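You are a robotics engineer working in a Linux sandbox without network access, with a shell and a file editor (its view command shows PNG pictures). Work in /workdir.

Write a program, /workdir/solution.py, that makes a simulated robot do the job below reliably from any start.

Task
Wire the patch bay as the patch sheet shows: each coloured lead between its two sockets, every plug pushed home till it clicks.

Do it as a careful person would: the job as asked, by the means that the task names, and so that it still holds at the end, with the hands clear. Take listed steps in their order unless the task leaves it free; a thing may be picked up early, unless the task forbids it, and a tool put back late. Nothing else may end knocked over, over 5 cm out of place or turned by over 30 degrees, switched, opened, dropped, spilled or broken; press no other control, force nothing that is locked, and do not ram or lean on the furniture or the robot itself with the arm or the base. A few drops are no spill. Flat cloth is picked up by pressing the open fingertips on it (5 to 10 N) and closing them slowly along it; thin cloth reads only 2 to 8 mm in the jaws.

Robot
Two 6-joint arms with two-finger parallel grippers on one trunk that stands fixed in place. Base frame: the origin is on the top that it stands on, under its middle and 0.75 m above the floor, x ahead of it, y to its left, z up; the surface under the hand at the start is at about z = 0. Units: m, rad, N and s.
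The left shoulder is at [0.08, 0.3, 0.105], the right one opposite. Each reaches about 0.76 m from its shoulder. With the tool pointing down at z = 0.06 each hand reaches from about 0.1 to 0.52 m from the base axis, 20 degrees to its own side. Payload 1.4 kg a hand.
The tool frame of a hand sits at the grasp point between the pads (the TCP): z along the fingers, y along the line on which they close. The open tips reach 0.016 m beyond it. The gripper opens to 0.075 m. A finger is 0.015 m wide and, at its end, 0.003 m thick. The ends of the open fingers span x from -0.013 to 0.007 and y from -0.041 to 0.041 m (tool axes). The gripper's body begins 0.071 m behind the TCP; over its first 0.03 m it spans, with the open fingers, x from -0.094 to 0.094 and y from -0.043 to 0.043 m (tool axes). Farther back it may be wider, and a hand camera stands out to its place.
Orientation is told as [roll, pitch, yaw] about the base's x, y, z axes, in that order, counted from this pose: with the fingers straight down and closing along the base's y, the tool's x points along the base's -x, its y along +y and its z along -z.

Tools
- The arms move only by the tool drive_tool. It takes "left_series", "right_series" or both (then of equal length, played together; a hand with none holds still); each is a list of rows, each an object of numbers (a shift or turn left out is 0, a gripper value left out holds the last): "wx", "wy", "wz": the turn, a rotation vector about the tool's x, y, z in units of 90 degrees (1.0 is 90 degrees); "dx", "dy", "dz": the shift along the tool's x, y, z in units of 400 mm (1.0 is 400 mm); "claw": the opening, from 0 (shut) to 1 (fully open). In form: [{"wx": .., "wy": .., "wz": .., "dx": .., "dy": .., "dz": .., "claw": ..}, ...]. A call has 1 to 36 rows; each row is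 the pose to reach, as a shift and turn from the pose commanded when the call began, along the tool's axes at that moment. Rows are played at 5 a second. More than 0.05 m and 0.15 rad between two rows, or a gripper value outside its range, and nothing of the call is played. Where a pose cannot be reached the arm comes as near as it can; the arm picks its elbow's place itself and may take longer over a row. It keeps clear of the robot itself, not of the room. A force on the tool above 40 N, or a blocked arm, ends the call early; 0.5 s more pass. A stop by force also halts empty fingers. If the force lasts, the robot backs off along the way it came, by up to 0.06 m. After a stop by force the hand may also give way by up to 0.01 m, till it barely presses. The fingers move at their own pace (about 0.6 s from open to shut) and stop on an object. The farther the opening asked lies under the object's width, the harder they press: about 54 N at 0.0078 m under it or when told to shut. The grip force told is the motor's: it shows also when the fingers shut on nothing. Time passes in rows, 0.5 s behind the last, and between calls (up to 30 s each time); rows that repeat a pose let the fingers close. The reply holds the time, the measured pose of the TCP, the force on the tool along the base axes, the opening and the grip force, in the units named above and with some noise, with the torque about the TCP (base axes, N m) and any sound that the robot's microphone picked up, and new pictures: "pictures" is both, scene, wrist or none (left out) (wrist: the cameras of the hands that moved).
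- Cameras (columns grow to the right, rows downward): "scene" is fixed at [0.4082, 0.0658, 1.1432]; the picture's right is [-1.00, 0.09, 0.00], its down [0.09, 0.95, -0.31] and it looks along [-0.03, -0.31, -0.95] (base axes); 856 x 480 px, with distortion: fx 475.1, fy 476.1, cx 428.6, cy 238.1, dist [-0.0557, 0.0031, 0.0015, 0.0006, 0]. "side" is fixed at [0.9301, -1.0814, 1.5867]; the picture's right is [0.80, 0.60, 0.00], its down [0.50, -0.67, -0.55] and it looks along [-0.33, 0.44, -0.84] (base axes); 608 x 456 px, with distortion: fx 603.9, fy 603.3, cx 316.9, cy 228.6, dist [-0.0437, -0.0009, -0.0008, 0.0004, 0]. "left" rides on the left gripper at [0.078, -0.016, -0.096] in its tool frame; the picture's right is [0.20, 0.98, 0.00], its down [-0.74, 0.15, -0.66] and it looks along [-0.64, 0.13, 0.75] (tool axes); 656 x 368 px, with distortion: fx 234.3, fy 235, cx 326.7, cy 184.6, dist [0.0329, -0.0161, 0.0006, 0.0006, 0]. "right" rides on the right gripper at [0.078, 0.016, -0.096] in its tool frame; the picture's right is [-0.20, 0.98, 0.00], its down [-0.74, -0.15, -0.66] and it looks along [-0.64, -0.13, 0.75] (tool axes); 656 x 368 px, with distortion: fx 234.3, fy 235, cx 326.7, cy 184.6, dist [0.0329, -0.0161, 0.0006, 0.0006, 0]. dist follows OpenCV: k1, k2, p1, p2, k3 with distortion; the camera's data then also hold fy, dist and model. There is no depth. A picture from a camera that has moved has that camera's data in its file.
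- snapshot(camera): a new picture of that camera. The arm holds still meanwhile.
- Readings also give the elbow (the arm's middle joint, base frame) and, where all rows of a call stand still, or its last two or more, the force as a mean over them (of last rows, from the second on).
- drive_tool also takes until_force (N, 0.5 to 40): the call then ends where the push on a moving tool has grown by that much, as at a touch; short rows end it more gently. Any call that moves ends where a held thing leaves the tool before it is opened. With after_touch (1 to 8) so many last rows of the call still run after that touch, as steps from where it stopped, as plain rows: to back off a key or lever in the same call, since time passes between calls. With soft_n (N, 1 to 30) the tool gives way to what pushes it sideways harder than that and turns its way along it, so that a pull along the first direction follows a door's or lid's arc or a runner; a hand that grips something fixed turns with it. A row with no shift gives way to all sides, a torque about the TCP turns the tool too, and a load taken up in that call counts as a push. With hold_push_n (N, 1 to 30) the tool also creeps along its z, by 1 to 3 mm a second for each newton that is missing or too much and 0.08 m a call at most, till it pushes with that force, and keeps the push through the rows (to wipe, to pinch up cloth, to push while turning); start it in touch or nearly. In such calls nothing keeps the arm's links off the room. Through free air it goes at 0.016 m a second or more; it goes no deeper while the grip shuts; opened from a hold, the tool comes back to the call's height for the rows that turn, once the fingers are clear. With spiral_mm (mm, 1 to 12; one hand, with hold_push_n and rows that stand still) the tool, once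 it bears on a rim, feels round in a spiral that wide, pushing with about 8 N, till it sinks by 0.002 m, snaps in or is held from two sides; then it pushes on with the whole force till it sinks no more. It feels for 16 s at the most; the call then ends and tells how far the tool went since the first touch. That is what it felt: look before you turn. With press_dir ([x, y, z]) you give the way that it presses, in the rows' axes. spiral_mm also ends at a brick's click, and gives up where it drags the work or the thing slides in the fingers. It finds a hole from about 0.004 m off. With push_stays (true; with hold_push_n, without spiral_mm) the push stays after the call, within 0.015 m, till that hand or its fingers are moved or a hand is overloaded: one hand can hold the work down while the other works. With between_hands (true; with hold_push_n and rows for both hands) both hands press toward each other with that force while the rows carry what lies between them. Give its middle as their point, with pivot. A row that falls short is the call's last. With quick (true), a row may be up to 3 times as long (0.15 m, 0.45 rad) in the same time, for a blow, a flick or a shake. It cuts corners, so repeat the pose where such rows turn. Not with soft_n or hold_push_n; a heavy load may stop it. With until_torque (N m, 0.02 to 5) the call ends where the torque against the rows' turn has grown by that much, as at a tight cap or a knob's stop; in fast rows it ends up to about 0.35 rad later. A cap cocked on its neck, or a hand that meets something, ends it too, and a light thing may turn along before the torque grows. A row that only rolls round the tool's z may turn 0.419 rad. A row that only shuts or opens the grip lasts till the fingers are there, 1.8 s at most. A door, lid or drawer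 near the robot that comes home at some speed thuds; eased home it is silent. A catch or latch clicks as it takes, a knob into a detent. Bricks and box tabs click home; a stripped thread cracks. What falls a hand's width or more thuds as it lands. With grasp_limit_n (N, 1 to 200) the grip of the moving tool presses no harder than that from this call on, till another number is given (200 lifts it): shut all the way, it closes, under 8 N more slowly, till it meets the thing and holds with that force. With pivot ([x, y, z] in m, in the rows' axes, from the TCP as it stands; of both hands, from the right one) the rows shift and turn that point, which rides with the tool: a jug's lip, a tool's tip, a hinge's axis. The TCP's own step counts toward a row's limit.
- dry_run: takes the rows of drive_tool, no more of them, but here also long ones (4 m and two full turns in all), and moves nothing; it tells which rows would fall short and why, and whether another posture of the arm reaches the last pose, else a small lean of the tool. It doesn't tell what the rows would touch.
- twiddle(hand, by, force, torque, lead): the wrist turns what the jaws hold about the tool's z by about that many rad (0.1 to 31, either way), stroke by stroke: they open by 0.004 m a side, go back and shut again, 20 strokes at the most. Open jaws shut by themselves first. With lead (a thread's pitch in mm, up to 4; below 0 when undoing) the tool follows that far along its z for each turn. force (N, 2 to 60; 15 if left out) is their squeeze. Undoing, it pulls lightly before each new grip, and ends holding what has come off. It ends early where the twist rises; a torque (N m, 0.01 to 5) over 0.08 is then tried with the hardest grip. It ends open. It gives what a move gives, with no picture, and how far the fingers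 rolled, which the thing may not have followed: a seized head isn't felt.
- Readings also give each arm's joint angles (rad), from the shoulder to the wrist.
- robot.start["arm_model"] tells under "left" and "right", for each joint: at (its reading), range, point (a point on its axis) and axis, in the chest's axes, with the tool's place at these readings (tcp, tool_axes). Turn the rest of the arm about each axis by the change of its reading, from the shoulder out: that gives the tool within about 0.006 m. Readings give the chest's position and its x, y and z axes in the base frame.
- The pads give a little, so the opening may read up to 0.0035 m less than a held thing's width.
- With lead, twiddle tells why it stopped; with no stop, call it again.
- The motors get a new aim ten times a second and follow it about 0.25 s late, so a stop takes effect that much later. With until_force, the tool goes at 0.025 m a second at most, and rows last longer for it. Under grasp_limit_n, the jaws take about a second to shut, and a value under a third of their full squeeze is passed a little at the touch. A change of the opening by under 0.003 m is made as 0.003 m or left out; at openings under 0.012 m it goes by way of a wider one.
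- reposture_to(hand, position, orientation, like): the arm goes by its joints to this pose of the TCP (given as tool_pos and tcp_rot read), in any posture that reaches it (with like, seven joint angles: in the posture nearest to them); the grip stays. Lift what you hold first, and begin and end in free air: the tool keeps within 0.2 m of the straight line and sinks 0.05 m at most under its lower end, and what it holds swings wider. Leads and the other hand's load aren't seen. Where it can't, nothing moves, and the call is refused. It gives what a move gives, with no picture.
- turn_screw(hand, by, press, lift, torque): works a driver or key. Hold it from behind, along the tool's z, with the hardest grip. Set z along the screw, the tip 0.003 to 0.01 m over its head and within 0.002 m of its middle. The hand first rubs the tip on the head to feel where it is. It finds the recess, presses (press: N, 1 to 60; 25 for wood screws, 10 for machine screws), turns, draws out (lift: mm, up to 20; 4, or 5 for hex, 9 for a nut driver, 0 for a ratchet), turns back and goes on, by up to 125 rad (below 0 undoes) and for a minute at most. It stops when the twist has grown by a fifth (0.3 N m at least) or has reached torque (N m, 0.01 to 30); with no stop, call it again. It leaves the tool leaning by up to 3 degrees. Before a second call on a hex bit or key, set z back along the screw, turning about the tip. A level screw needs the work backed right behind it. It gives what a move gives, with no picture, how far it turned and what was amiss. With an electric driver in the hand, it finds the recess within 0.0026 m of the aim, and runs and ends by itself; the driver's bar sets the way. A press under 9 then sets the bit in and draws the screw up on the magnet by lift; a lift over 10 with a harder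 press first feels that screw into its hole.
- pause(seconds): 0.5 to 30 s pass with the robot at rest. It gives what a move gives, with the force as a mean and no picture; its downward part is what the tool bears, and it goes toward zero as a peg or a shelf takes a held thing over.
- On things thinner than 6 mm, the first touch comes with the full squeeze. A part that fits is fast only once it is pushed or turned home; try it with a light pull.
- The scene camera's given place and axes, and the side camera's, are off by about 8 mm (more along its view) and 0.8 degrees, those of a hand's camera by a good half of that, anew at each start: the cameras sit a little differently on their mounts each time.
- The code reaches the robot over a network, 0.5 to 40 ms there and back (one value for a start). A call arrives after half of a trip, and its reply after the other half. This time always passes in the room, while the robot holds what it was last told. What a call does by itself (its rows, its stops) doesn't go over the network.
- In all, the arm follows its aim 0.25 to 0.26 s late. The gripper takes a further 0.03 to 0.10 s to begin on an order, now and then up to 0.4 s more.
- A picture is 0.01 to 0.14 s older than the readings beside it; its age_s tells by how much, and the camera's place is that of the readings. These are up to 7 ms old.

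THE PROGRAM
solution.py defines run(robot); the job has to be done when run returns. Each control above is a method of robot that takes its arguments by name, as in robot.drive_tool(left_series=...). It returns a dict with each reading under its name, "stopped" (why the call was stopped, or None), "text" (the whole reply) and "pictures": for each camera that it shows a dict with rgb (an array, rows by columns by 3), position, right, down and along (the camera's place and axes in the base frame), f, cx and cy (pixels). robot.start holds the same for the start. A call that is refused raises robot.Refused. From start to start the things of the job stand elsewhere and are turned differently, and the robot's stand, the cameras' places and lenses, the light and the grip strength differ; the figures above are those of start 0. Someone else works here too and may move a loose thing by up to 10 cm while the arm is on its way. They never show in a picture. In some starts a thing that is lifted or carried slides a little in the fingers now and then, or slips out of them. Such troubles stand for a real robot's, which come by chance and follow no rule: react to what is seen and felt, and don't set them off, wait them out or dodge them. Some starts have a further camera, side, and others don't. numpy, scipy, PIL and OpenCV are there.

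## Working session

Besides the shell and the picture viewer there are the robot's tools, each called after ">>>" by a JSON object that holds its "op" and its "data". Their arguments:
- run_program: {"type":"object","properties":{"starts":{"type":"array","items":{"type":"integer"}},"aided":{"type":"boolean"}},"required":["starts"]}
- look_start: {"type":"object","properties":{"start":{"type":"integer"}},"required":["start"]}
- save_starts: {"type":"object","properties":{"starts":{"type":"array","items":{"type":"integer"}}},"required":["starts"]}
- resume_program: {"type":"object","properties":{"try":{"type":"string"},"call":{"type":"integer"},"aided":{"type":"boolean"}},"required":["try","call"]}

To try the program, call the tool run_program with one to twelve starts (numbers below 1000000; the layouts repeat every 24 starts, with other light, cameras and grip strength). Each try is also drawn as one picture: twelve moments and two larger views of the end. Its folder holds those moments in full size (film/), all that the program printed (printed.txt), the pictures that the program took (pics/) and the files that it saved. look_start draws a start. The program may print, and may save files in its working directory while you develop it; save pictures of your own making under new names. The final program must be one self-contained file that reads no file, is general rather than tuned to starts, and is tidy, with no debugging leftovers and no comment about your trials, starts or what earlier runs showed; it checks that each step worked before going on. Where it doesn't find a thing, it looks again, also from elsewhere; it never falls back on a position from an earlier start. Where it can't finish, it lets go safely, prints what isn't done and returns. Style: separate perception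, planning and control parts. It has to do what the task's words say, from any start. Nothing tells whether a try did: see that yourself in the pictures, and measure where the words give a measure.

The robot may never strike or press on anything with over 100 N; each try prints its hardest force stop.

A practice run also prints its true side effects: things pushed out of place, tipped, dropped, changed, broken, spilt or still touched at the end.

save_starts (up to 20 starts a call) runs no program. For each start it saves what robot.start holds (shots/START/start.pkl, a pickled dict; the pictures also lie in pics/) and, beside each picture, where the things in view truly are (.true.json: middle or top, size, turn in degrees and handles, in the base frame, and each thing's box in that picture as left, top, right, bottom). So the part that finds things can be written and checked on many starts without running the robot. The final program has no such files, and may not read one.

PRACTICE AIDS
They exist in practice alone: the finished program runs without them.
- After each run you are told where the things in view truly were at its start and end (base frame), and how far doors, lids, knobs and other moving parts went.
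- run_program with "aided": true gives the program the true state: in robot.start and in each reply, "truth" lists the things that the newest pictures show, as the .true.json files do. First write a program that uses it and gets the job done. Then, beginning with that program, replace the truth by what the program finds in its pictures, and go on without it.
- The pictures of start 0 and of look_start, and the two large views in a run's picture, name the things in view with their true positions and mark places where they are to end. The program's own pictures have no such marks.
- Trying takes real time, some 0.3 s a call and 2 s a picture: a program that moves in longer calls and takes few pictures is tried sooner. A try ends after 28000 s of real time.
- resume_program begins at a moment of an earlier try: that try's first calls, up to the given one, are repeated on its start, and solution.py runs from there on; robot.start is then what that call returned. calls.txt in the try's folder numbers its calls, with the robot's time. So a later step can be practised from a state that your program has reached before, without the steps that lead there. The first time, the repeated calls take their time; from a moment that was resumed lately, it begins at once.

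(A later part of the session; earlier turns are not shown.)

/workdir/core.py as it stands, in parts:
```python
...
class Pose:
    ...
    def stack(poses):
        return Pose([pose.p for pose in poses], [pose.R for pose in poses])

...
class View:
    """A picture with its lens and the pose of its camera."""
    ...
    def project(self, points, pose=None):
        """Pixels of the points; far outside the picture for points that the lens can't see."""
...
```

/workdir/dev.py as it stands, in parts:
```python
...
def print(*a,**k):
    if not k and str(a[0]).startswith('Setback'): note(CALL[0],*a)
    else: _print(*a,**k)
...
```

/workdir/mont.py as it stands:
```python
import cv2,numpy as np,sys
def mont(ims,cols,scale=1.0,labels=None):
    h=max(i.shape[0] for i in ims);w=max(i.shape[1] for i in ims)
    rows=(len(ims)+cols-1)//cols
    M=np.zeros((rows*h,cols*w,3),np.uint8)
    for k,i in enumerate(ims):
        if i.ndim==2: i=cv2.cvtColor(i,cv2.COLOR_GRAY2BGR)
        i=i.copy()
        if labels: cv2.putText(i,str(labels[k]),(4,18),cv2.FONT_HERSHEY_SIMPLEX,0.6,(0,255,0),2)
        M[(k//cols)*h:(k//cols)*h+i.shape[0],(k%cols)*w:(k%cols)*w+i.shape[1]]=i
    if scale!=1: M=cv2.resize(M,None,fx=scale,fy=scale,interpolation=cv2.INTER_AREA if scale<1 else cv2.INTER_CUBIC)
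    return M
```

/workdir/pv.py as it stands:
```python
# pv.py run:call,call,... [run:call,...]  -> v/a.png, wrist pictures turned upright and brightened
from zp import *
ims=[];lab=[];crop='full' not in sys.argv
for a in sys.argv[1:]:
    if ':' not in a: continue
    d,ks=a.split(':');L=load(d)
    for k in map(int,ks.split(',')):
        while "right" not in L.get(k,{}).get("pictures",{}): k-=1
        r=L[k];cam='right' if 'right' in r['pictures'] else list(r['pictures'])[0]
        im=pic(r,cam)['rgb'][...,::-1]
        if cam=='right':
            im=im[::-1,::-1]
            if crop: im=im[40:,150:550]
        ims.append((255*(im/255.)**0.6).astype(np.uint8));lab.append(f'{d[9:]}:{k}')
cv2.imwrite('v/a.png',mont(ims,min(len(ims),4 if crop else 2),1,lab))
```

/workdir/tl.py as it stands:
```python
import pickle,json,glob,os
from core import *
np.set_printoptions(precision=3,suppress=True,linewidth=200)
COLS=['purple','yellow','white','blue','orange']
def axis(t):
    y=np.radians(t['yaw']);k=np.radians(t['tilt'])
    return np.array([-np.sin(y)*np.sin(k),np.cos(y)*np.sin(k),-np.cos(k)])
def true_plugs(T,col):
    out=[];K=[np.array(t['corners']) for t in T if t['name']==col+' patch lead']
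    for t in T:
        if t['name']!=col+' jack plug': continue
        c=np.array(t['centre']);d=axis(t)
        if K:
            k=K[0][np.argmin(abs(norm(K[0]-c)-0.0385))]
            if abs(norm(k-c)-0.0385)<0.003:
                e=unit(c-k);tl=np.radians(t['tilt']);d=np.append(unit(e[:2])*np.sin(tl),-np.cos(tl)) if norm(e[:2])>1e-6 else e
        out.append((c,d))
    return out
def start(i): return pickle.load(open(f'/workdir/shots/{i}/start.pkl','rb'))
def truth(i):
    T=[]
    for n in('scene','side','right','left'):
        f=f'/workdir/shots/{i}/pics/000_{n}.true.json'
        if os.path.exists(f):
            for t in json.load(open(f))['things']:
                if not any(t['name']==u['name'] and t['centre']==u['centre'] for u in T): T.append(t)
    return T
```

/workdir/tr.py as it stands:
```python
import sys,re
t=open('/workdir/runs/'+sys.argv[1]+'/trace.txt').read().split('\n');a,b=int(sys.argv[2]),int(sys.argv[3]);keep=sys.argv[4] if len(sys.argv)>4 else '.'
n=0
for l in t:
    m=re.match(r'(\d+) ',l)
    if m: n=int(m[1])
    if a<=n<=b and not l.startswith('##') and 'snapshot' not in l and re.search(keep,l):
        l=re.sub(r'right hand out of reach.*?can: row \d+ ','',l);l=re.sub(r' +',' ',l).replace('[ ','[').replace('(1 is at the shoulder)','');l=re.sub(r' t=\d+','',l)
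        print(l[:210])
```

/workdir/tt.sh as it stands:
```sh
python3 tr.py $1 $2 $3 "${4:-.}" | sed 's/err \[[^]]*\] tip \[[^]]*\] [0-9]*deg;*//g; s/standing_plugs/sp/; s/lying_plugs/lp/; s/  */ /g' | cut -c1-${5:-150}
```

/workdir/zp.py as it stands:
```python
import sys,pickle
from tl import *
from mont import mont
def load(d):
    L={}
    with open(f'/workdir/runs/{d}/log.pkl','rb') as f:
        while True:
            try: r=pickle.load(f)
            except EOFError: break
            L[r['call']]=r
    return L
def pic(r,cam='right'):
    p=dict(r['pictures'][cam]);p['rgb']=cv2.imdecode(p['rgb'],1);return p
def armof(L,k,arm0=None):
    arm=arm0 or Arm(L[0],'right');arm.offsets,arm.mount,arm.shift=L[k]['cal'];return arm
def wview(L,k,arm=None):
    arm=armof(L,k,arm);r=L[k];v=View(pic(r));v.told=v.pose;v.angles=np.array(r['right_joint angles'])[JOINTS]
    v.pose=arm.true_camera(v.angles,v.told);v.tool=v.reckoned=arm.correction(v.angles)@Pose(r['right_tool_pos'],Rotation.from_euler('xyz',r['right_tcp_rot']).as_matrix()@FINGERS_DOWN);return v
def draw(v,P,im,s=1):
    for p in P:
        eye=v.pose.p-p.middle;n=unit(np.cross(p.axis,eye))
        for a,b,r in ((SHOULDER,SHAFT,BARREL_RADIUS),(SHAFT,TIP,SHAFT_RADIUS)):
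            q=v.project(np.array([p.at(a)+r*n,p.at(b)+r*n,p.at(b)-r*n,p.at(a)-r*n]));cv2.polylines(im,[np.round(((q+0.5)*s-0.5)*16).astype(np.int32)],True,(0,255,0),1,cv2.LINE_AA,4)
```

View /workdir/v/a.png

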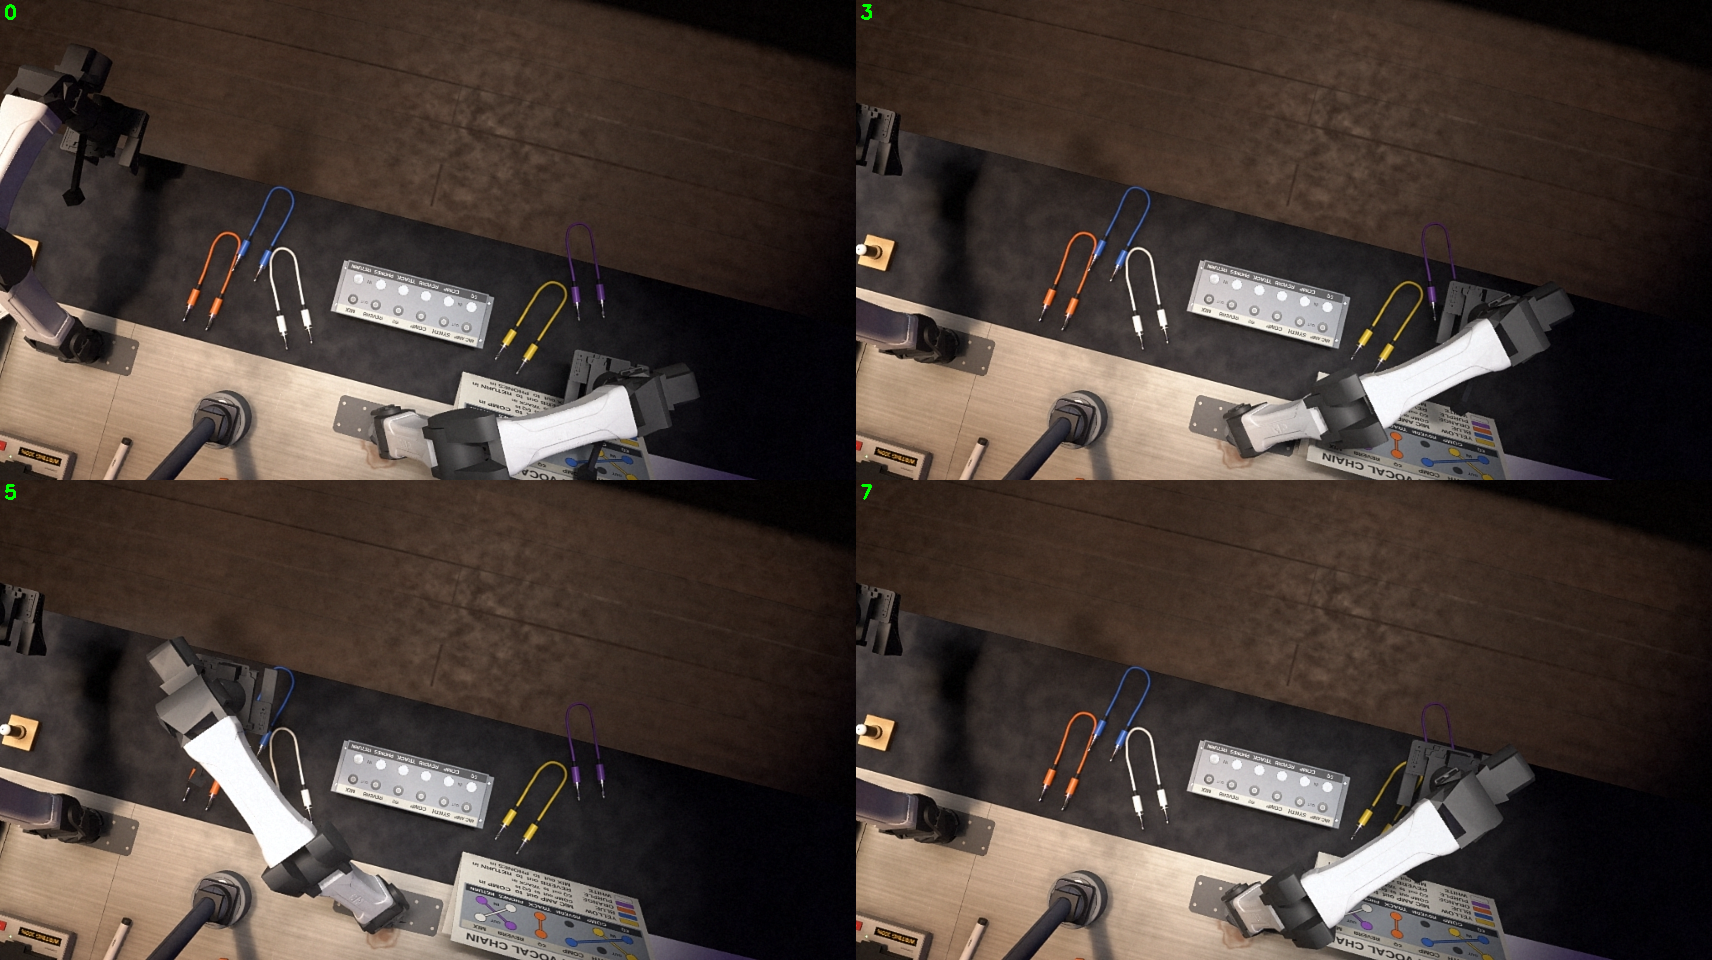

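```bash
cd /workdir && sh tt.sh 045_start1010 150 200 . 190
```

```text
150 finish.seat p=[312 -270 76] -43/54/-0 e=[2 -0 1] w=24.6 
 seated_plug orange [310 -267 65]/1 1.05 T:[271 -312 66]/1 [309 -269 65]/0
 < seat P([309.8 -267.1 64.6] [-0.02 -0.01 -1. ] 1.05)
151 finish.withdraw p=[266 -227 150] -43/33/-0 e=[-0 -2 -1] w=24.6 
152 finish.press p=[311 -267 145] -44/15/0 e=[2 0 1] w=28.9 
153 press.take_boot p=[313 -267 105] -44/16/0 e=[3 -0 2] w=24.6 
 seated_plug orange [309 -266 67]/2 0.93 T:[271 -312 66]/1 [309 -269 65]/0
154 press.take_boot p=[310 -267 105] -44/15/0 e=[4 0 1] w=24.6 
155 press.take_boot p=[310 -266 105] -44/15/0 e=[4 1 1] w=6.6 
 < take_boot True
156 press.bear_down p=[310 -266 104] -44/15/0 e=[8 1 13] w=6.6 
157 press.bear_down p=[308 -267 97] -44/15/-1 e=[18 1 19] w=8.6 
158 press.bear_down p=[307 -266 85] -44/15/-1 e=[25 2 20] w=9.0 heard: snap
159 press.bear_down p=[309 -267 86] -44/15/-1 e=[2 -1 1] w=9.0 
160 press.bear_down p=[309 -266 86] -44/15/-1 e=[2 -0 2] w=25.0 
161 press.withdraw p=[266 -224 151] -44/33/0 e=[0 1 -1] w=25.0 
 < press True
162 finish.leave p=[262 -218 228] -24/33/-0 e=[3 1 -2] w=25.0 
163 p=[262 -218 228] -24/33/-0 e=[3 1 -2] w=25.0 
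CHECKPOINT 3 call 163
 lp white [371 -97 7]/90 1.07 [364 -83 7]/90 1.05 T:[367 -95 7]/90 [360 -81 7]/90
165 take.find_lead p=[403 -87 107] 0/0/-0 e=[2 0 1] w=74.9 
166 take.find_lead p=[404 -87 106] 0/0/-0 e=[3 0 1] w=74.9 
 lp white [362 -80 7]/90 1.06 [369 -94 7]/90 0.96 T:[367 -95 7]/90 [360 -81 7]/90
167 take.find_lead p=[349 21 107] 15/10/0 e=[3 1 -0] w=74.9 
168 take.find_lead p=[348 21 107] 15/9/0 e=[2 1 -0] w=74.9 
 lp white [361 -80 7]/90 1.12 [368 -93 7]/90 1.09 T:[367 -95 7]/90 [360 -81 7]/90
169 take.find_lead p=[428 -168 104] -0/0/-0 e=[3 2 -1] w=74.9 
170 take.find_lead p=[428 -168 104] -0/0/-0 e=[2 2 -1] w=74.9 
 lp white [372 -94 7]/90 0.78 [387 -55 7]/90 0.59 T:[367 -95 7]/90 [360 -81 7]/90
 < find_lead ((P([360.8 -79.6 7.2] [-0.95 -0.31 0. ] 1.12)), )
 grasp G([375 -75 7] -0.015 0.0 18/-10)
171 take.pinch p=[374 -75 66] 18/-7/-0 e=[-1 0 -1] w=28.1 
172 take.pinch p=[377 -75 30] 18/-10/-0 e=[2 0 1] w=28.1 
 lp white [360 -82 7]/90 0.97 [377 -95 7]/90 0.72 T:[367 -95 7]/90 [360 -81 7]/90
 grasp G([372 -70 7] -0.015 0.007 20/-10)
173 take.pinch p=[371 -68 7] 20/-10/1 e=[0 2 4] w=28.1 
174 take.pinch p=[371 -68 7] 20/-9/0 e=[1 2 4] w=12.5 
 < pinch P([10.8 -0.0 12.3] [0.99 -0. 0.16] 0.00)
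175 stand_up.drag p=[351 -80 8] -30/-9/-0 e=[1 -1 1] w=12.5 
 < drag True
176 stand_up.swivel p=[350 -81 7] -30/-9/-0 e=[-0 -1 0] w=18.3 
177 stand_up.swivel p=[352 -82 10] -30/-33/-0 e=[1 -1 -0] w=18.3 
 lp white [341 -76 7]/90 0.99 [327 -101 7]/90 0.74 T:[331 -104 7]/90 [338 -76 7]/90
178 stand_up.swivel p=[354 -82 5] -30/-34/-0 e=[1 -0 0] w=18.3 
179 stand_up.swivel p=[354 -82 5] -30/-34/-0 e=[1 -1 0] w=12.9 
 < swivel P([8.5 -0.0 20.3] [0.83 -0. 0.55] 0.00)
180 take.stand_up p=[348 -55 83] -30/56/-0 e=[-0 0 -0] w=12.9 
 held th=57 [10.7 -0.5 21.1] 1.08 tip [346.3 -54.4 27.4] lean 1.2 n 0 fix [0.0 0.0 0.0] T:[331 -101 21]/59 [345 -56 68]/2
 < stand_up P([10.7 -0.5 21.1] [0.84 0.01 0.55] 1.08)
181 take.hoist p=[348 -56 389] 10/57/-0 e=[1 -1 -2] w=12.5 
 hanging 0 T:[377 -100 266]/9 [339 -55 373]/1 [87 -48 97]
 < hoist 0
 < take (P([10.7 -0.5 21.1] [0.84 0.01 0.55] 1.08), 1)
182 set_in.land p=[297 -266 388] -14/56/-0 e=[-0 -0 -3] w=12.9 
183 set_in.land p=[279 -254 134] -43/56/-1 e=[0 0 -2] w=12.9 
184 set_in.land p=[272 -267 112] -43/56/-1 e=[-1 0 -0] w=12.9 
 held th=58 [10.2 -0.4 22.2] 1.05 tip [271.8 -265.9 57.1] lean 1.0 n 3 fix [0.3 0.9 0.6] T:[281 -315 103]/14 [270 -267 96]/1
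 sp white [279 -264 78]/36 0.72 [283 -275 79]/28 0.63 T:[281 -315 103]/14 [270 -267 96]/1
 sp white [258 -209 65]/60 0.82 [267 -218 61]/70 0.74 T:[281 -315 103]/14 [270 -267 96]/1
 < find_standing P([258.2 -208.9 65.4] [0.86 -0.02 -0.5 ] 0.82)
185 set_in.land p=[252 -256 219] -42/53/8 e=[-0 0 -2] w=12.9 
186 set_in.land p=[243 -252 135] -44/56/0 e=[0 1 -0] w=12.9 
187 set_in.land p=[271 -264 112] -43/57/-0 e=[-0 2 -0] w=12.9 
 held th=57 [10.5 -0.7 21.3] 1.03 tip [270.5 -263.5 57.3] lean 0.1 n 3 fix [0.3 0.9 0.6] T:[231 -315 37]/18 [269 -265 96]/1
 sp white [281 -265 77]/35 0.69 T:[231 -315 37]/18 [269 -265 96]/1
 sp white [260 -216 59]/72 0.78 [238 -225 62]/66 0.74 T:[231 -315 37]/18 [269 -265 96]/1
 < find_standing None
188 set_in.land p=[263 -232 217] -43/53/8 e=[-1 -1 -3] w=12.9 
189 set_in.land p=[253 -228 134] -44/57/0 e=[-2 1 -1] w=12.9 
190 set_in.land p=[272 -265 111] -44/56/-0 e=[-0 1 -1] w=12.9 
 held th=56 [10.3 -0.2 21.8] 1.02 tip [272.4 -265.0 56.0] lean 0.8 n 3 fix [0.0 0.6 0.6] T:[232 -291 34]/29 [271 -266 95]/1
 sp white [283 -267 76]/36 0.70 [287 -277 81]/22 0.69 T:[232 -291 34]/29 [271 -266 95]/1
 sp white [261 -209 63]/64 0.85 [241 -227 60]/68 0.77 T:[232 -291 34]/29 [271 -266 95]/1
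 < find_standing P([261.2 -209.2 62.5] [0.89 -0.08 -0.45] 0.85)
 < land (P([10.3 -0.2 21.8] [0.83 0.01 0.55] 1.02), P([261.2 -209.2 62.5] [0.89 -0.08 -0.45] 0.85))
191 bring.set_in p=[273 -267 388] -4/56/-0 e=[-0 0 -3] w=12.9 
 < set_in (P([10.3 -0.2 21.8] [0.83 0.01 0.55] 1.02), False)
192 bring.lay_down p=[285 -1 221] 21/55/-1 e=[0 -0 -4] w=12.9 
193 bring.lay_down p=[339 -47 30] -20/-11/-0 e=[0 -1 -1] w=12.9 
194 leave.let_go p=[340 -47 30] -20/-11/0 e=[1 -0 -1] w=28.9 
195 leave.let_go p=[339 -48 65] -20/-12/-1 e=[-0 -1 -5] w=28.9 
196 let_go p=[339 -47 67] -20/-12/-0 e=[0 -0 -3] w=31.6 
197 let_go.let_go p=[339 -47 67] -20/-12/-0 e=[1 -0 -3] w=28.9 
198 p=[339 -47 67] -20/-12/-0 e=[1 -0 -3] w=28.9 
CHECKPOINT 4 call 198
 lp white [370 12 7]/90 0.75 [396 -29 7]/90 0.62 T:[310 -13 7]/90 [300 -52 10]/78
 lp white [378 -82 7]/90 1.12 [384 -36 7]/90 1.09 T:[310 -13 7]/90 [300 -52 10]/78
200 take.find_lead p=[359 -42 97] 15/-0/-0 e=[1 0 -1] w=74.9 
```

```bash
cd /workdir && sh tt.sh 045_start1010 12 40 'grasp|drag|swivel|stand_up|hanging|lp ' 170; echo; sh tt.sh 045_start1016 12 40 'grasp|drag|swivel|stand_up|hanging|lp ' 170; grep -n "CHECKPOINT" runs/045_start1016/trace.txt | head -8; cat > sv.py <<'E'
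# sv.py run:call,... -> v/a.png scene pictures rectified to the table (x up, y left)
from zp import *
ims=[];lab=[]
box=[0.08,0.52,-0.33,0.27]
for a in sys.argv[1:]:
    if a.startswith('box'): box=list(map(float,a[4:].split(',')));continue
    d,ks=a.split(':');L=load(d)
    for k in map(int,ks.split(',')):
        while 'scene' not in L.get(k,{}).get('pictures',{}): k+=1
        v=View(pic(L[k],'scene'));c=0.0012
        X,Y=np.meshgrid(np.arange(box[1],box[0],-c),np.arange(box[3],box[2],-c),indexing='ij')
        px=v.project(np.stack([X,Y,0*X+0.005],-1)).astype(np.float32)
        im=cv2.remap(v.rgb[...,::-1].copy(),px[...,0],px[...,1],cv2.INTER_CUBIC)
        ims.append((255*(im/255.)**0.6).astype(np.uint8));lab.append(f'{d[9:]}:{k}')
cv2.imwrite('v/a.png',mont(ims,min(len(ims),3),1,lab))
E
python3 sv.py 045_start1010:10,50,163 045_start1016:10,50,150
```

```text
 grasp G([385 20 7] -0.015 0.0 -37/-34)
 grasp G([385 21 7] -0.015 0.0 -24/-10)
19 stand_up.drag p=[295 -24 4] -20/-11/-0 e=[1 -1 -3] w=12.9 
 < drag True
20 stand_up.swivel p=[294 -24 5] -20/-11/-0 e=[0 -2 -3] w=17.5 
21 stand_up.swivel p=[294 -24 11] -20/-33/0 e=[-1 0 1] w=17.5 
22 stand_up.swivel p=[300 -24 7] -20/-34/0 e=[1 0 2] w=17.5 
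23 stand_up.swivel p=[301 -23 8] -20/-34/0 e=[1 1 3] w=12.9 
 < swivel P([9.5 -0.0 21.0] [0.83 -0. 0.55] 0.00)
24 take.stand_up p=[289 -5 83] -19/56/-1 e=[-0 -1 -1] w=12.9 
 < stand_up P([8.0 -0.4 19.1] [0.82 -0.01 0.57] 0.86)
 hanging 1 T:[279 -4 372]/1 [272 54 278]/7 [82 61 77]

 grasp G([295 50 7] -0.015 0.0 17/-10)
 grasp G([294 50 7] -0.015 0.0 17/-10)
20 stand_up.drag p=[254 8 6] -10/-10/-0 e=[-0 0 -1] w=12.6 
 < drag True
21 stand_up.swivel p=[254 7 6] -10/-10/-0 e=[-0 -1 -1] w=17.6 
22 stand_up.swivel p=[254 8 11] -10/-34/-0 e=[-0 0 0] w=17.6 
23 stand_up.swivel p=[254 9 7] -10/-34/-0 e=[-0 0 2] w=17.6 
24 stand_up.swivel p=[254 9 7] -10/-34/-0 e=[-1 0 1] w=12.6 
 < swivel P([8.4 -0.0 20.3] [0.83 -0. 0.55] 0.00)
25 take.stand_up p=[260 37 82] -20/56/-0 e=[-1 -1 -1] w=12.6 
 < stand_up P([11.0 0.9 16.4] [0.85 -0.01 0.52] 0.72)
 hanging 1 T:[253 45 368]/1 [220 94 272]/7 [91 64 75]
17:CHECKPOINT 0 call 12
117:CHECKPOINT 1 call 66
225:CHECKPOINT 2 call 124
329:CHECKPOINT 3 call 181
417:CHECKPOINT 4 call 226
457:CHECKPOINT 5 call 246
530:CHECKPOINT 6 call 283
586:CHECKPOINT 7 call 309
```

View /workdir/v/a.png

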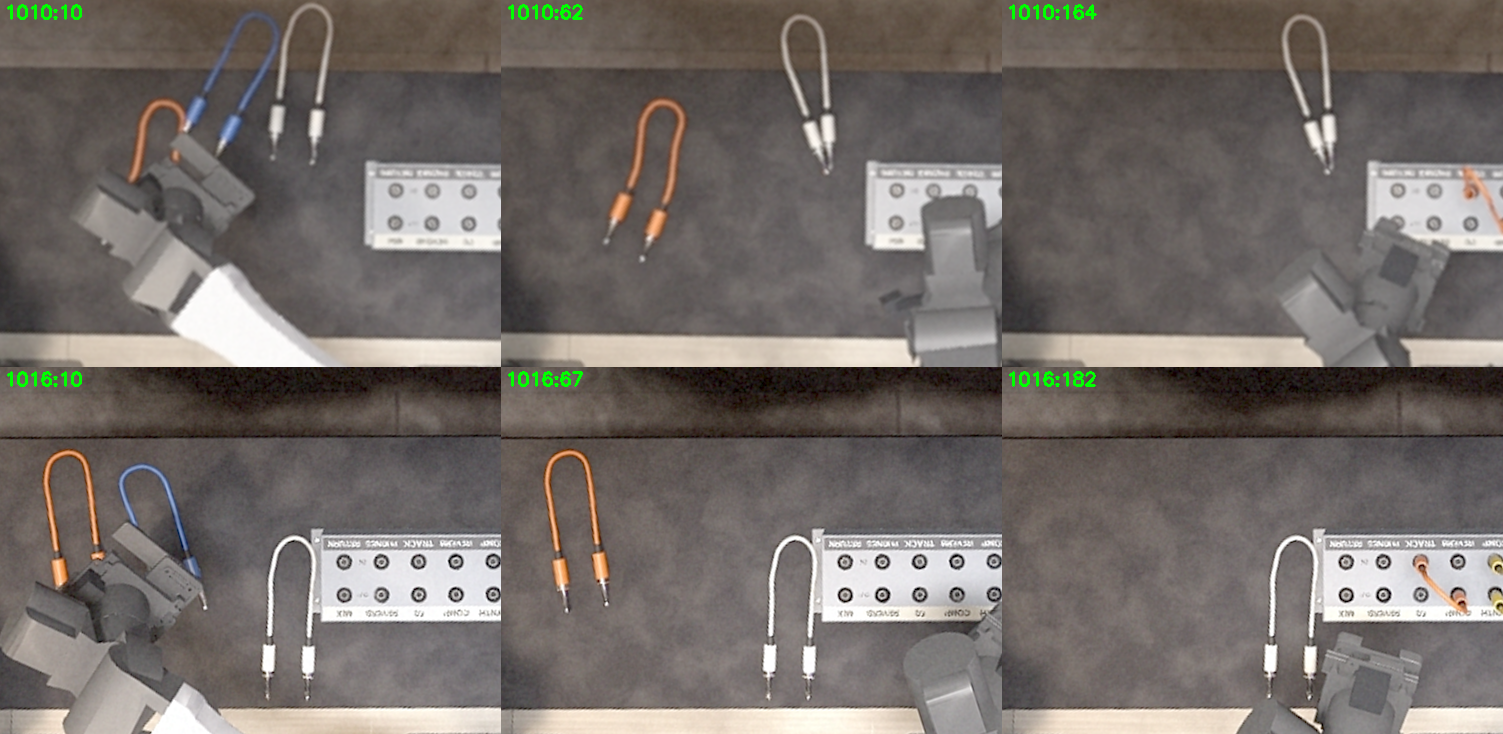

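```bash
cd /workdir && sh tt.sh 045_start1016 182 232 . 170; echo;  sh tt.sh 045_start1013 182 225 'grasp|drag|swivel|stand_up|hanging|held' 170
```

```text
 lp white [176 -38 7]/90 1.11 [173 -86 7]/90 1.06 T:[175 -87 7]/90 [177 -40 7]/90
183 take.find_lead p=[207 -54 106] 30/0/0 e=[1 0 1] w=75.1 
184 take.find_lead p=[206 -54 105] 30/0/-0 e=[0 -0 -0] w=75.1 
 lp white [174 -86 7]/90 1.03 [177 -39 7]/90 0.97 T:[175 -87 7]/90 [177 -40 7]/90
 < find_lead ((P([173.7 -86.4 7.2] [-1. 0.07 0. ] 1.03), P([176.9 -38.7 7.2] [-1. 0.07 0. ] 0.97)), )
 grasp G([192 -40 7] -0.015 0.0 -4/-34)
185 take.pinch p=[193 -39 67] -3/-33/1 e=[1 1 0] w=28.4 
186 take.pinch p=[192 -39 30] -3/-33/0 e=[0 1 1] w=28.4 
 lp white [176 -40 7]/90 1.00 T:[175 -87 7]/90 [177 -40 7]/90
 grasp G([191 -40 7] -0.015 0.0 -2/-34)
187 take.pinch p=[191 -40 8] -3/-34/0 e=[1 1 3] w=28.4 
188 take.pinch p=[191 -40 8] -2/-34/0 e=[0 1 3] w=12.4 
 < pinch P([8.5 -0.0 20.4] [0.83 -0. 0.56] 0.00)
189 take.stand_up p=[257 -18 81] 40/55/-0 e=[-1 -1 -2] w=12.4 
 held th=56 [10.7 0.3 19.2] 0.99 tip [254.2 -19.4 26.7] lean 0.5 n 0 fix [0.0 0.0 0.0] T:[260 -52 21]/59 [254 -18 64]/2
 < stand_up P([10.7 0.3 19.2] [0.83 0. 0.56] 0.99)
190 take.hoist p=[257 -18 388] 40/55/0 e=[0 -1 -2] w=12.4 
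 hanging 0 T:[290 -32 264]/14 [252 -15 369]/2 [89 -32 95]
 < hoist 0
 < take (P([10.7 0.3 19.2] [0.83 0. 0.56] 0.99), -1)
191 set_in.land p=[255 -174 388] 17/56/-0 e=[-0 1 -2] w=12.4 
192 set_in.land p=[297 -184 136] -43/56/-0 e=[-0 -0 2] w=12.4 
193 set_in.land p=[309 -175 112] -44/56/0 e=[-1 1 1] w=12.4 
 held th=56 [11.1 0.1 18.7] 1.05 tip [306.4 -171.2 57.6] lean 0.1 n 4 fix [-0.7 1.9 0.0] T:[270 -219 74]/2 [307 -171 96]/1
 sp white [269 -216 75]/3 1.14 [265 -206 79]/23 0.95 T:[270 -219 74]/2 [307 -171 96]/1
 < find_standing P([268.6 -216.2 75.0] [0.03 -0.05 -1. ] 1.14)
 < land (P([11.1 0.1 18.7] [0.83 -0.01 0.56] 1.05), P([268.6 -216.2 75.0] [0.03 -0.05 -1. ] 1.14))
194 seat.align p=[310 -175 107] -44/56/-0 e=[-1 2 -0] w=12.4 
 held th=56 [11.3 0.5 18.4] 1.05 tip [306.7 -170.6 52.7] lean 1.1 n 5 fix [-0.5 2.3 -0.1] T:[270 -219 74]/2 [308 -171 91]/1
195 seat.align p=[311 -179 102] -44/56/-1 e=[-1 2 -2] w=12.4 
 held th=56 [11.2 0.5 18.5] 1.04 tip [308.2 -175.0 46.9] lean 1.3 n 5 fix [-1.0 1.9 -0.1] T:[271 -220 74]/2 [309 -175 85]/1
 < align (P([11.2 0.5 18.5] [0.83 -0.02 0.56] 1.04), 0.0019)
196 seat.push_in p=[310 -178 92] -44/56/-0 e=[0 1 -0] w=12.4 
197 seat.push_in p=[311 -179 89] -44/56/-0 e=[2 0 5] w=12.4 
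198 seat.push_in p=[311 -179 87] -44/55/-0 e=[5 -1 12] w=12.4 
199 seat.push_in p=[311 -179 81] -44/55/-0 e=[8 -2 13] w=12.4 
200 seat.push_in p=[311 -178 80] -43/56/-1 e=[9 -1 17] w=12.4 
 < push_in 0.0172
201 set_in.seat p=[312 -179 81] -43/56/-1 e=[1 -1 1] w=12.4 
202 set_in.seat p=[312 -178 80] -43/56/-1 e=[1 -0 1] w=24.5 
 seated_plug white [309 -174 64]/1 1.04 T:[271 -220 74]/2 [309 -176 65]/1
 < seat P([308.6 -174.3 64.1] [-0.01 -0.01 -1. ] 1.04)
203 set_in.step_back p=[292 -160 88] -43/56/-0 e=[1 -1 0] w=24.5 
 sp white [270 -218 74]/2 1.09 [264 -204 78]/31 0.93 T:[271 -220 74]/2 [309 -176 65]/1
 < find_standing P([270.1 -218.3 74.4] [0.02 -0.03 -1. ] 1.09)
 < step_back P([270.1 -218.3 74.4] [0.02 -0.03 -1. ] 1.09)
204 take_free.take_upright p=[252 -197 94] -44/54/-0 e=[2 1 -0] w=40.5 
 sp white [267 -215 75]/9 1.08 [252 -197 77]/27 0.96 T:[271 -220 74]/2 [309 -176 65]/1
 < find_standing P([267.3 -215.4 74.7] [0.11 -0.1 -0.99] 1.08)
205 take_free.take_upright p=[268 -216 87] -44/56/-0 e=[-1 1 -0] w=40.5 
206 take_free.take_upright p=[268 -216 87] -44/56/0 e=[-0 1 -0] w=11.5 
 < take_upright P([5.9 -0.0 18.2] [0.73 0. 0.68] 0.00)
207 take_free.draw_out p=[268 -217 106] -44/56/-0 e=[-1 -1 -3] w=11.5 
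 < take_free P([5.9 -0.0 18.2] [0.73 0. 0.68] 0.00)
 < set_in (P([5.9 -0.0 18.2] [0.73 0. 0.68] 0.00), True)
208 bring.finish p=[270 -220 107] -43/47/-1 e=[-2 -1 -3] w=11.5 
209 seat.align p=[271 -219 102] -44/47/-0 e=[-1 1 -1] w=11.5 
 held th=50 [5.1 -0.3 20.9] 0.97 tip [269.4 -217.1 50.7] lean 3.0 n 3 fix [0.3 1.1 0.1] T:[273 -221 88]/10 [309 -175 65]/1
210 seat.align p=[271 -217 100] -45/49/2 e=[0 1 -1] w=11.5 
 held th=52 [4.8 -0.2 21.4] 0.98 tip [271.0 -216.2 49.1] lean 2.1 n 3 fix [-0.2 0.7 -0.1] T:[274 -220 87]/8 [309 -175 65]/1
211 seat.align p=[269 -217 99] -44/51/0 e=[-0 1 -2] w=11.5 
 held th=53 [4.7 -0.3 21.7] 0.98 tip [269.6 -218.0 47.7] lean 1.0 n 3 fix [0.1 0.7 -0.2] T:[272 -220 86]/6 [309 -175 65]/1
 < align (P([4.7 -0.3 21.7] [0.8 0. 0.61] 0.98), 0.0027)
212 seat.push_in p=[269 -218 96] -44/52/-0 e=[2 -0 6] w=11.5 
213 seat.push_in p=[270 -219 95] -44/52/-0 e=[4 -2 7] w=11.5 
 < push_in 0.0001
214 finish.seat p=[270 -219 104] -43/52/-1 e=[1 -1 -2] w=11.5 
215 seat.align p=[270 -218 103] -44/52/-0 e=[-0 -0 -1] w=11.5 
 held th=56 [4.4 -0.4 21.8] 1.00 tip [270.4 -218.1 52.0] lean 2.6 n 3 fix [0.2 0.7 -0.1] T:[273 -220 90]/8 [309 -175 65]/1
216 seat.align p=[269 -216 100] -45/54/1 e=[-0 1 -1] w=11.5 
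 held th=57 [4.3 -0.4 22.2] 0.99 tip [271.0 -216.2 48.9] lean 2.2 n 2 fix [0.2 0.7 -0.2] T:[273 -218 87]/6 [309 -175 65]/1
217 seat.align p=[269 -217 100] -44/57/-0 e=[0 1 -1] w=11.5 
 held th=57 [4.4 -0.4 22.2] 0.98 tip [272.1 -219.5 48.8] lean 0.3 n 3 fix [0.4 1.0 -0.4] T:[273 -220 87]/4 [309 -175 65]/1
 < align (P([4.4 -0.4 22.2] [0.84 0. 0.54] 0.98), 0.0038)
218 seat.push_in p=[268 -216 91] -44/56/-0 e=[1 1 2] w=11.3 
219 seat.push_in p=[268 -216 86] -44/56/-0 e=[2 0 4] w=11.3 
220 seat.push_in p=[268 -216 84] -44/56/-0 e=[5 -1 12] w=11.3 
221 seat.push_in p=[267 -215 78] -44/56/-0 e=[7 -2 13] w=11.3 
222 seat.push_in p=[266 -215 76] -42/57/-2 e=[6 -2 17] w=10.3 
 < push_in 0.0176
223 let_go p=[261 -216 61] -43/54/-2 e=[1 -3 2] w=31.1 
224 let_go.back_off p=[242 -194 67] -42/52/-2 e=[1 -0 0] w=31.1 
225 let_go.leave p=[233 -187 229] -8/30/-0 e=[-0 -0 -1] w=31.1 
226 p=[233 -187 229] -8/30/0 e=[-0 -0 -1] w=31.1 
CHECKPOINT 4 call 226
227 retrieve.come_behind p=[242 -189 220] -16/40/0 e=[1 0 0] w=31.1 
 < come_behind -44.0000
228 take_free.take_upright p=[247 -195 105] -44/52/-0 e=[-0 -0 1] w=40.1 
 sp white [267 -212 77]/37 0.89 [252 -196 77]/32 0.84 T:[271 -219 65]/1 [309 -175 65]/1
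 sp white [295 -166 69]/51 0.92 [291 -163 77]/36 0.89 T:[271 -219 65]/1 [309 -175 65]/1
 < find_standing P([266.7 -212.1 76.6] [0.4 -0.45 -0.8 ] 0.89)
 < take_upright None
229 take_free.take_upright p=[240 -189 102] -44/37/-0 e=[-0 -1 -1] w=58.1 
 sp white [248 -191 81]/18 0.82 [270 -215 78]/33 0.80 T:[271 -219 65]/1 [309 -175 65]/1
 sp white [285 -160 79]/22 0.97 [311 -176 77]/35 0.84 T:[271 -219 65]/1 [309 -175 65]/1
 < find_standing P([285.0 -159.8 79.3] [0.32 -0.18 -0.93] 0.97)
230 take_free.take_upright p=[252 -130 98] -44/41/-0 e=[-1 0 -1] w=58.1 
 sp white [288 -244 74]/40 0.82 [255 -185 79]/27 0.76 T:[271 -219 65]/1 [309 -175 65]/1
 sp white [293 -156 78]/29 0.90 [271 -135 72]/11 0.87 T:[271 -219 65]/1 [309 -175 65]/1
 < find_standing P([292.7 -156.2 78.0] [0.35 -0.33 -0.88] 0.90)
231 take_free.take_upright p=[293 -158 90] -44/56/0 e=[-1 2 1] w=58.1 
232 take_free.take_upright p=[293 -159 89] -44/56/-0 e=[-1 1 -0] w=0.0 

 grasp G([179 -93 7] -0.015 0.0 -33/-10)
 grasp G([178 -92 7] -0.015 0.0 -34/-22)
 grasp G([207 -49 7] -0.015 0.0035 -33/-34)
 grasp G([204 -52 7] -0.015 0.0 -33/-31)
201 take.stand_up p=[279 17 82] -20/58/0 e=[0 1 -2] w=12.5 
 held th=59 [11.7 0.0 18.4] 0.98 tip [275.1 17.7 26.9] lean 1.5 n 0 fix [0.0 0.0 0.0] T:[281 -33 20]/60 [275 19 66]/1
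 < stand_up P([11.7 0.0 18.4] [0.86 -0.02 0.51] 0.98)
 hanging -1 T:[316 8 287]/16 [268 19 369]/1 [66 -28 89]
 held th=58 [12.3 -0.1 17.6] 1.06 tip [306.1 -221.8 57.4] lean 1.6 n 4 fix [-1.7 1.5 1.2] T:[295 -269 83]/13 [307 -222 96]/1
 held th=58 [12.1 -0.4 17.5] 1.06 tip [307.8 -222.4 54.8] lean 1.0 n 4 fix [-1.5 1.6 0.9] T:[295 -269 83]/14 [309 -223 93]/1
 held th=58 [12.1 -0.4 17.6] 1.07 tip [307.0 -226.6 47.4] lean 1.4 n 4 fix [-0.8 0.9 0.4] T:[295 -270 83]/15 [308 -226 86]/1
 held th=58 [12.1 -0.3 17.5] 1.07 tip [307.6 -226.2 48.3] lean 1.4 n 4 fix [-0.8 0.8 0.4] T:[295 -270 83]/15 [309 -226 87]/1
```

```bash
cd /workdir && sh tt.sh 045_start1012 383 430 '^[0-9]|held|Set|CHECK' 170 | cut -c1-170; echo; sh tt.sh 045_start1010 490 524 '^[0-9]|seated|Set|CHECK' 150
```

```text
383 finish.seat p=[276 -270 78] -20/52/-0 e=[1 -0 1] w=12.6 
384 finish.seat p=[276 -270 78] -20/52/-0 e=[1 -0 1] w=24.6 
385 finish.withdraw p=[215 -248 152] -20/33/0 e=[0 1 0] w=24.6 
386 finish.press p=[270 -270 145] -20/15/0 e=[-1 -0 1] w=28.5 
387 press.take_boot p=[271 -269 107] -20/15/0 e=[0 1 2] w=24.6 
388 press.take_boot p=[270 -271 104] -20/15/-0 e=[-1 1 2] w=24.6 
389 press.take_boot p=[270 -270 105] -20/15/-0 e=[-1 1 2] w=6.6 
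390 press.bear_down p=[269 -270 104] -20/15/-0 e=[8 2 12] w=6.6 
391 press.bear_down p=[269 -269 102] -20/15/-0 e=[20 3 21] w=6.6 
392 press.bear_down p=[267 -269 91] -20/13/-1 e=[26 5 18] w=6.6 heard: snap
393 press.bear_down p=[269 -269 92] -20/14/-0 e=[2 0 1] w=6.6 
394 press.bear_down p=[268 -268 92] -20/14/-0 e=[1 1 1] w=24.6 
395 press.withdraw p=[214 -248 150] -20/33/0 e=[-0 1 -1] w=24.6 
396 finish.leave p=[206 -245 230] -4/33/0 e=[1 0 -0] w=24.6 
397 p=[206 -245 230] -4/33/0 e=[1 0 -0] w=24.6 
CHECKPOINT 9 call 397
398 shift.come_behind p=[243 -376 221] -36/40/0 e=[-0 1 1] w=31.8 
399 unplug.take_upright p=[249 -383 88] -36/25/0 e=[0 -1 1] w=31.8 
400 unplug.take_upright p=[273 -401 83] -37/52/1 e=[0 0 3] w=31.5 
401 unplug.take_upright p=[273 -401 83] -37/51/1 e=[0 0 3] w=12.6 
402 unplug.draw_out p=[271 -399 109] -36/51/0 e=[-3 1 -3] w=12.6 
403 shift.finish p=[272 -315 113] -28/52/-1 e=[-3 -1 -0] w=12.6 
404 seat.align p=[273 -315 106] -28/52/-1 e=[-2 -1 -0] w=12.6 
 held th=54 [11.1 -0.6 18.9] 0.98 tip [269.7 -312.9 51.5] lean 2.3 n 3 fix [1.8 -0.2 -0.1] T:[270 -313 90]/0 [309 -397 54]/0
405 seat.align p=[273 -313 104] -27/54/-1 e=[-2 -1 0] w=12.6 
 held th=54 [11.2 -0.7 18.8] 0.99 tip [270.6 -312.9 49.0] lean 0.5 n 3 fix [1.6 -0.6 -0.1] T:[270 -312 87]/2 [309 -397 54]/0
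406 seat.align p=[274 -312 103] -27/54/-1 e=[-2 -1 -0] w=12.6 
 held th=54 [11.0 -0.7 19.0] 0.99 tip [272.6 -312.4 49.4] lean 0.2 n 3 fix [1.7 -0.7 0.7] T:[271 -311 88]/2 [309 -397 54]/0
407 seat.push_in p=[272 -312 94] -27/54/-2 e=[1 -0 4] w=12.6 
408 seat.push_in p=[272 -312 88] -27/54/-1 e=[3 0 8] w=12.6 
409 seat.push_in p=[272 -312 86] -26/54/-2 e=[9 1 18] w=12.6 
410 seat.push_in p=[272 -312 80] -26/54/-2 e=[16 1 24] w=12.6 
411 finish.seat p=[272 -311 82] -27/54/-2 e=[1 1 2] w=12.6 
412 finish.seat p=[272 -311 82] -27/54/-2 e=[0 0 2] w=24.6 
413 finish.withdraw p=[217 -284 151] -28/33/0 e=[-1 -0 0] w=24.6 
414 finish.leave p=[210 -279 230] -16/36/-0 e=[1 1 -0] w=24.6 
415 p=[210 -279 230] -16/36/-0 e=[1 1 -0] w=24.6 
CHECKPOINT 10 call 415
416 shift.come_behind p=[242 -335 222] -34/40/0 e=[0 -0 2] w=31.8 
417 unplug.take_upright p=[248 -339 89] -34/46/1 e=[-0 0 3] w=31.5 
418 unplug.take_upright p=[268 -353 77] -33/51/-1 e=[-4 4 -2] w=31.5 
419 unplug.take_upright p=[270 -355 75] -32/50/-1 e=[-7 5 -5] w=31.8 
420 unplug.take_upright p=[271 -356 75] -32/50/-1 e=[-6 4 -5] w=12.9 
421 unplug.draw_out p=[264 -353 96] -30/48/-2 e=[-7 2 -9] w=12.9 
422 shift.finish p=[265 -386 94] -39/46/0 e=[-8 12 -12] w=12.9 
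423 seat.align p=[267 -387 94] -39/47/0 e=[-6 11 -6] w=12.9 
 held th=51 [4.0 -0.9 18.0] 1.02 tip [265.8 -384.6 44.5] lean 4.6 n 2 fix [2.9 0.3 -0.9] T:[266 -385 83]/5 [309 -354 54]/0
424 let_go p=[267 -392 92] -40/47/-1 e=[-6 7 -7] w=31.8 
425 let_go.back_off p=[251 -379 105] -42/50/-0 e=[-1 1 -3] w=31.8 
426 let_go.leave p=[246 -374 229] -42/30/-0 e=[1 -0 -1] w=31.8 
427 p=[246 -374 229] -42/30/-0 e=[1 -0 -1] w=31.8 
CHECKPOINT 11 call 427
428 retrieve.come_behind p=[238 -363 221] -44/40/-0 e=[-0 1 1] w=31.8 
429 take_free.take_upright p=[244 -368 105] -44/52/0 e=[0 2 1] w=40.8 
430 take_free.take_upright p=[259 -379 94] -44/55/0 e=[0 3 -0] w=40.8 

490 p=[206 -242 229] -0/30/-0 e=[0 0 -2] w=25.4 
CHECKPOINT 11 call 490
491 shift.come_behind p=[243 -373 220] -38/40/-0 e=[1 0 -0] w=31.2 
492 unplug.take_upright p=[249 -380 88] -38/31/-0 e=[0 -2 2] w=31.2 
 seated_plug blue [270 -396 69]/1 1.03 T:[271 -398 67]/1 [309 -398 54]/0
493 unplug.take_upright p=[273 -398 82] -39/51/1 e=[1 -0 2] w=31.2 
494 unplug.take_upright p=[273 -398 82] -39/51/1 e=[1 -0 2] w=12.9 
495 unplug.draw_out p=[273 -398 108] -38/51/1 e=[-0 0 -2] w=12.9 
496 shift.finish p=[275 -313 112] -25/52/-1 e=[0 -1 -0] w=12.9 
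497 seat.align p=[275 -313 105] -25/52/-1 e=[0 -1 0] w=12.9 
498 seat.align p=[273 -309 101] -27/53/1 e=[1 -1 -0] w=12.9 
499 seat.push_in p=[272 -311 93] -26/53/0 e=[5 -2 6] w=12.9 
500 seat.push_in p=[273 -311 86] -26/54/0 e=[7 -2 7] w=12.9 
501 seat.push_in p=[272 -311 84] -26/54/0 e=[14 -1 19] w=12.9 
502 seat.push_in p=[272 -311 80] -26/54/0 e=[21 -0 25] w=12.9 
503 seat.push_in p=[274 -312 76] -27/54/-0 e=[23 -1 25] w=12.9 
504 finish.seat p=[275 -312 77] -27/55/0 e=[1 -1 1] w=12.9 
505 finish.seat p=[275 -312 77] -27/55/0 e=[1 -0 1] w=24.6 
 seated_plug blue [272 -310 63]/0 0.99 T:[271 -312 65]/1 [309 -397 54]/1
506 finish.withdraw p=[219 -282 150] -27/33/0 e=[2 1 -2] w=24.6 
507 finish.leave p=[208 -277 230] -19/36/-0 e=[-1 1 0] w=24.6 
508 p=[208 -277 230] -19/36/0 e=[-0 1 0] w=24.6 
CHECKPOINT 12 call 508
509 shift.come_behind p=[241 -332 220] -34/40/-0 e=[0 1 -0] w=31.6 
510 unplug.take_upright p=[247 -336 87] -34/46/-1 e=[-0 1 0] w=31.6 
 seated_plug yellow [266 -360 74]/11 0.30 T:[230 -409 22]/57 [309 -355 57]/0
511 unplug.take_upright p=[240 -345 92] -34/22/-0 e=[-1 1 -2] w=31.6 
 seated_plug yellow [271 -354 58]/1 0.17 T:[231 -413 27]/48 [309 -355 57]/0
512 unplug.take_upright p=[247 -339 78] -34/43/-0 e=[-1 -1 0] w=31.6 
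 seated_plug yellow [267 -356 69]/6 0.11 T:[226 -412 23]/56 [309 -355 57]/0
513 unplug.take_upright p=[263 -358 75] -33/52/-1 e=[-5 -1 -5] w=32.0 
514 unplug.take_upright p=[264 -357 74] -31/52/-3 e=[-8 -2 -11] w=32.0 
515 unplug.take_upright p=[265 -357 76] -32/52/-2 e=[-7 -2 -10] w=3.5 
516 unplug.take_upright p=[268 -358 78] -32/53/-2 e=[-5 -2 -7] w=31.6 
517 unplug.take_upright p=[249 -341 75] -33/44/-1 e=[2 -3 -3] w=31.6 
518 unplug.take_upright p=[242 -333 86] -34/37/-0 e=[3 -2 -1] w=31.6 
 seated_plug yellow [275 -346 71]/11 0.17 T:[225 -402 28]/46 [309 -355 57]/0
519 unplug.take_upright p=[271 -347 76] -31/50/-3 e=[-10 0 -7] w=31.6 
520 unplug.take_upright p=[273 -349 75] -29/49/-5 e=[-18 -2 -14] w=31.2 
521 unplug.take_upright p=[285 -348 81] -31/51/-3 e=[-6 -1 -7] w=1.2 
522 unplug.take_upright p=[280 -354 81] -31/51/-5 e=[-10 -7 -8] w=30.8 
523 unplug.take_upright p=[241 -333 84] -34/37/-1 e=[2 -1 -2] w=31.2 
524 let_go p=[241 -333 84] -34/37/-1 e=[2 -1 -2] w=31.2 
```

```bash
cd /workdir && python3 pv.py 045_start1012:399,404,412,417,423,429 045_start1010:492,497,505,510,511,512 && grep -n "yellow" runs/045_start1010/trace.txt | sed -n '20,200p' | grep -o "^[0-9]*:\|T:.*" | paste - - | tail -22 | head -12; python3 - <<'E'
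from zp import *
L=load('045_start1010')
last=None
for k in sorted(L):
    t=[np.round(np.array(x['centre'])*1000).astype(int).tolist() for x in L[k].get('truth',[]) or [] if x['name']=='yellow jack plug'] if L[k].get('pictures') else None
    if t and k>100 and k<515 and (last is None or len(t)!=len(last) or np.abs(np.array(t)-np.array(last)).max()>2): print(k,L[k]['tag'],t);last=t
E
```

```text
1047:	T:[211 -415 19]/63 [309 -354 57]/0
1049:	T:[211 -415 19]/63 [309 -354 57]/0
1055:	1065:
T:[209 -406 19]/62 [309 -355 57]/0	1067:
T:[209 -406 19]/62 [309 -355 57]/0	1075:
T:[208 -410 19]/63 [309 -355 57]/0	1077:
T:[208 -410 19]/63 [309 -355 57]/0	1084:
1098:	T:[209 -401 19]/62 [309 -354 57]/0
1099:	T:[209 -401 19]/62 [309 -354 57]/0
1100:	T:[209 -401 19]/62 [309 -354 57]/0
1101:	T:[209 -401 19]/62 [309 -354 57]/0
1102:	T:[209 -401 19]/62 [309 -354 57]/0
110 bring.take.find_lead [[270, -355, 66], [309, -354, 54]]
263 bring.take.pinch [[232, -377, 38], [309, -355, 57]]
271 bring.take.stand_up [[229, -363, 37], [309, -355, 57]]
272 bring.take.hoist [[233, -377, 39], [309, -355, 57]]
492 shift.unplug.take_upright [[233, -387, 37], [309, -355, 57]]
497 shift.finish.seat.align [[220, -357, 30], [309, -355, 57]]
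498 shift.finish.seat.align [[218, -362, 29], [309, -355, 57]]
505 shift.finish.seat [[208, -394, 23], [309, -355, 57]]
510 shift.unplug.take_upright [[230, -409, 22], [309, -355, 57]]
511 shift.unplug.take_upright [[231, -413, 27], [309, -355, 57]]
512 shift.unplug.take_upright [[226, -412, 23], [309, -355, 57]]
```

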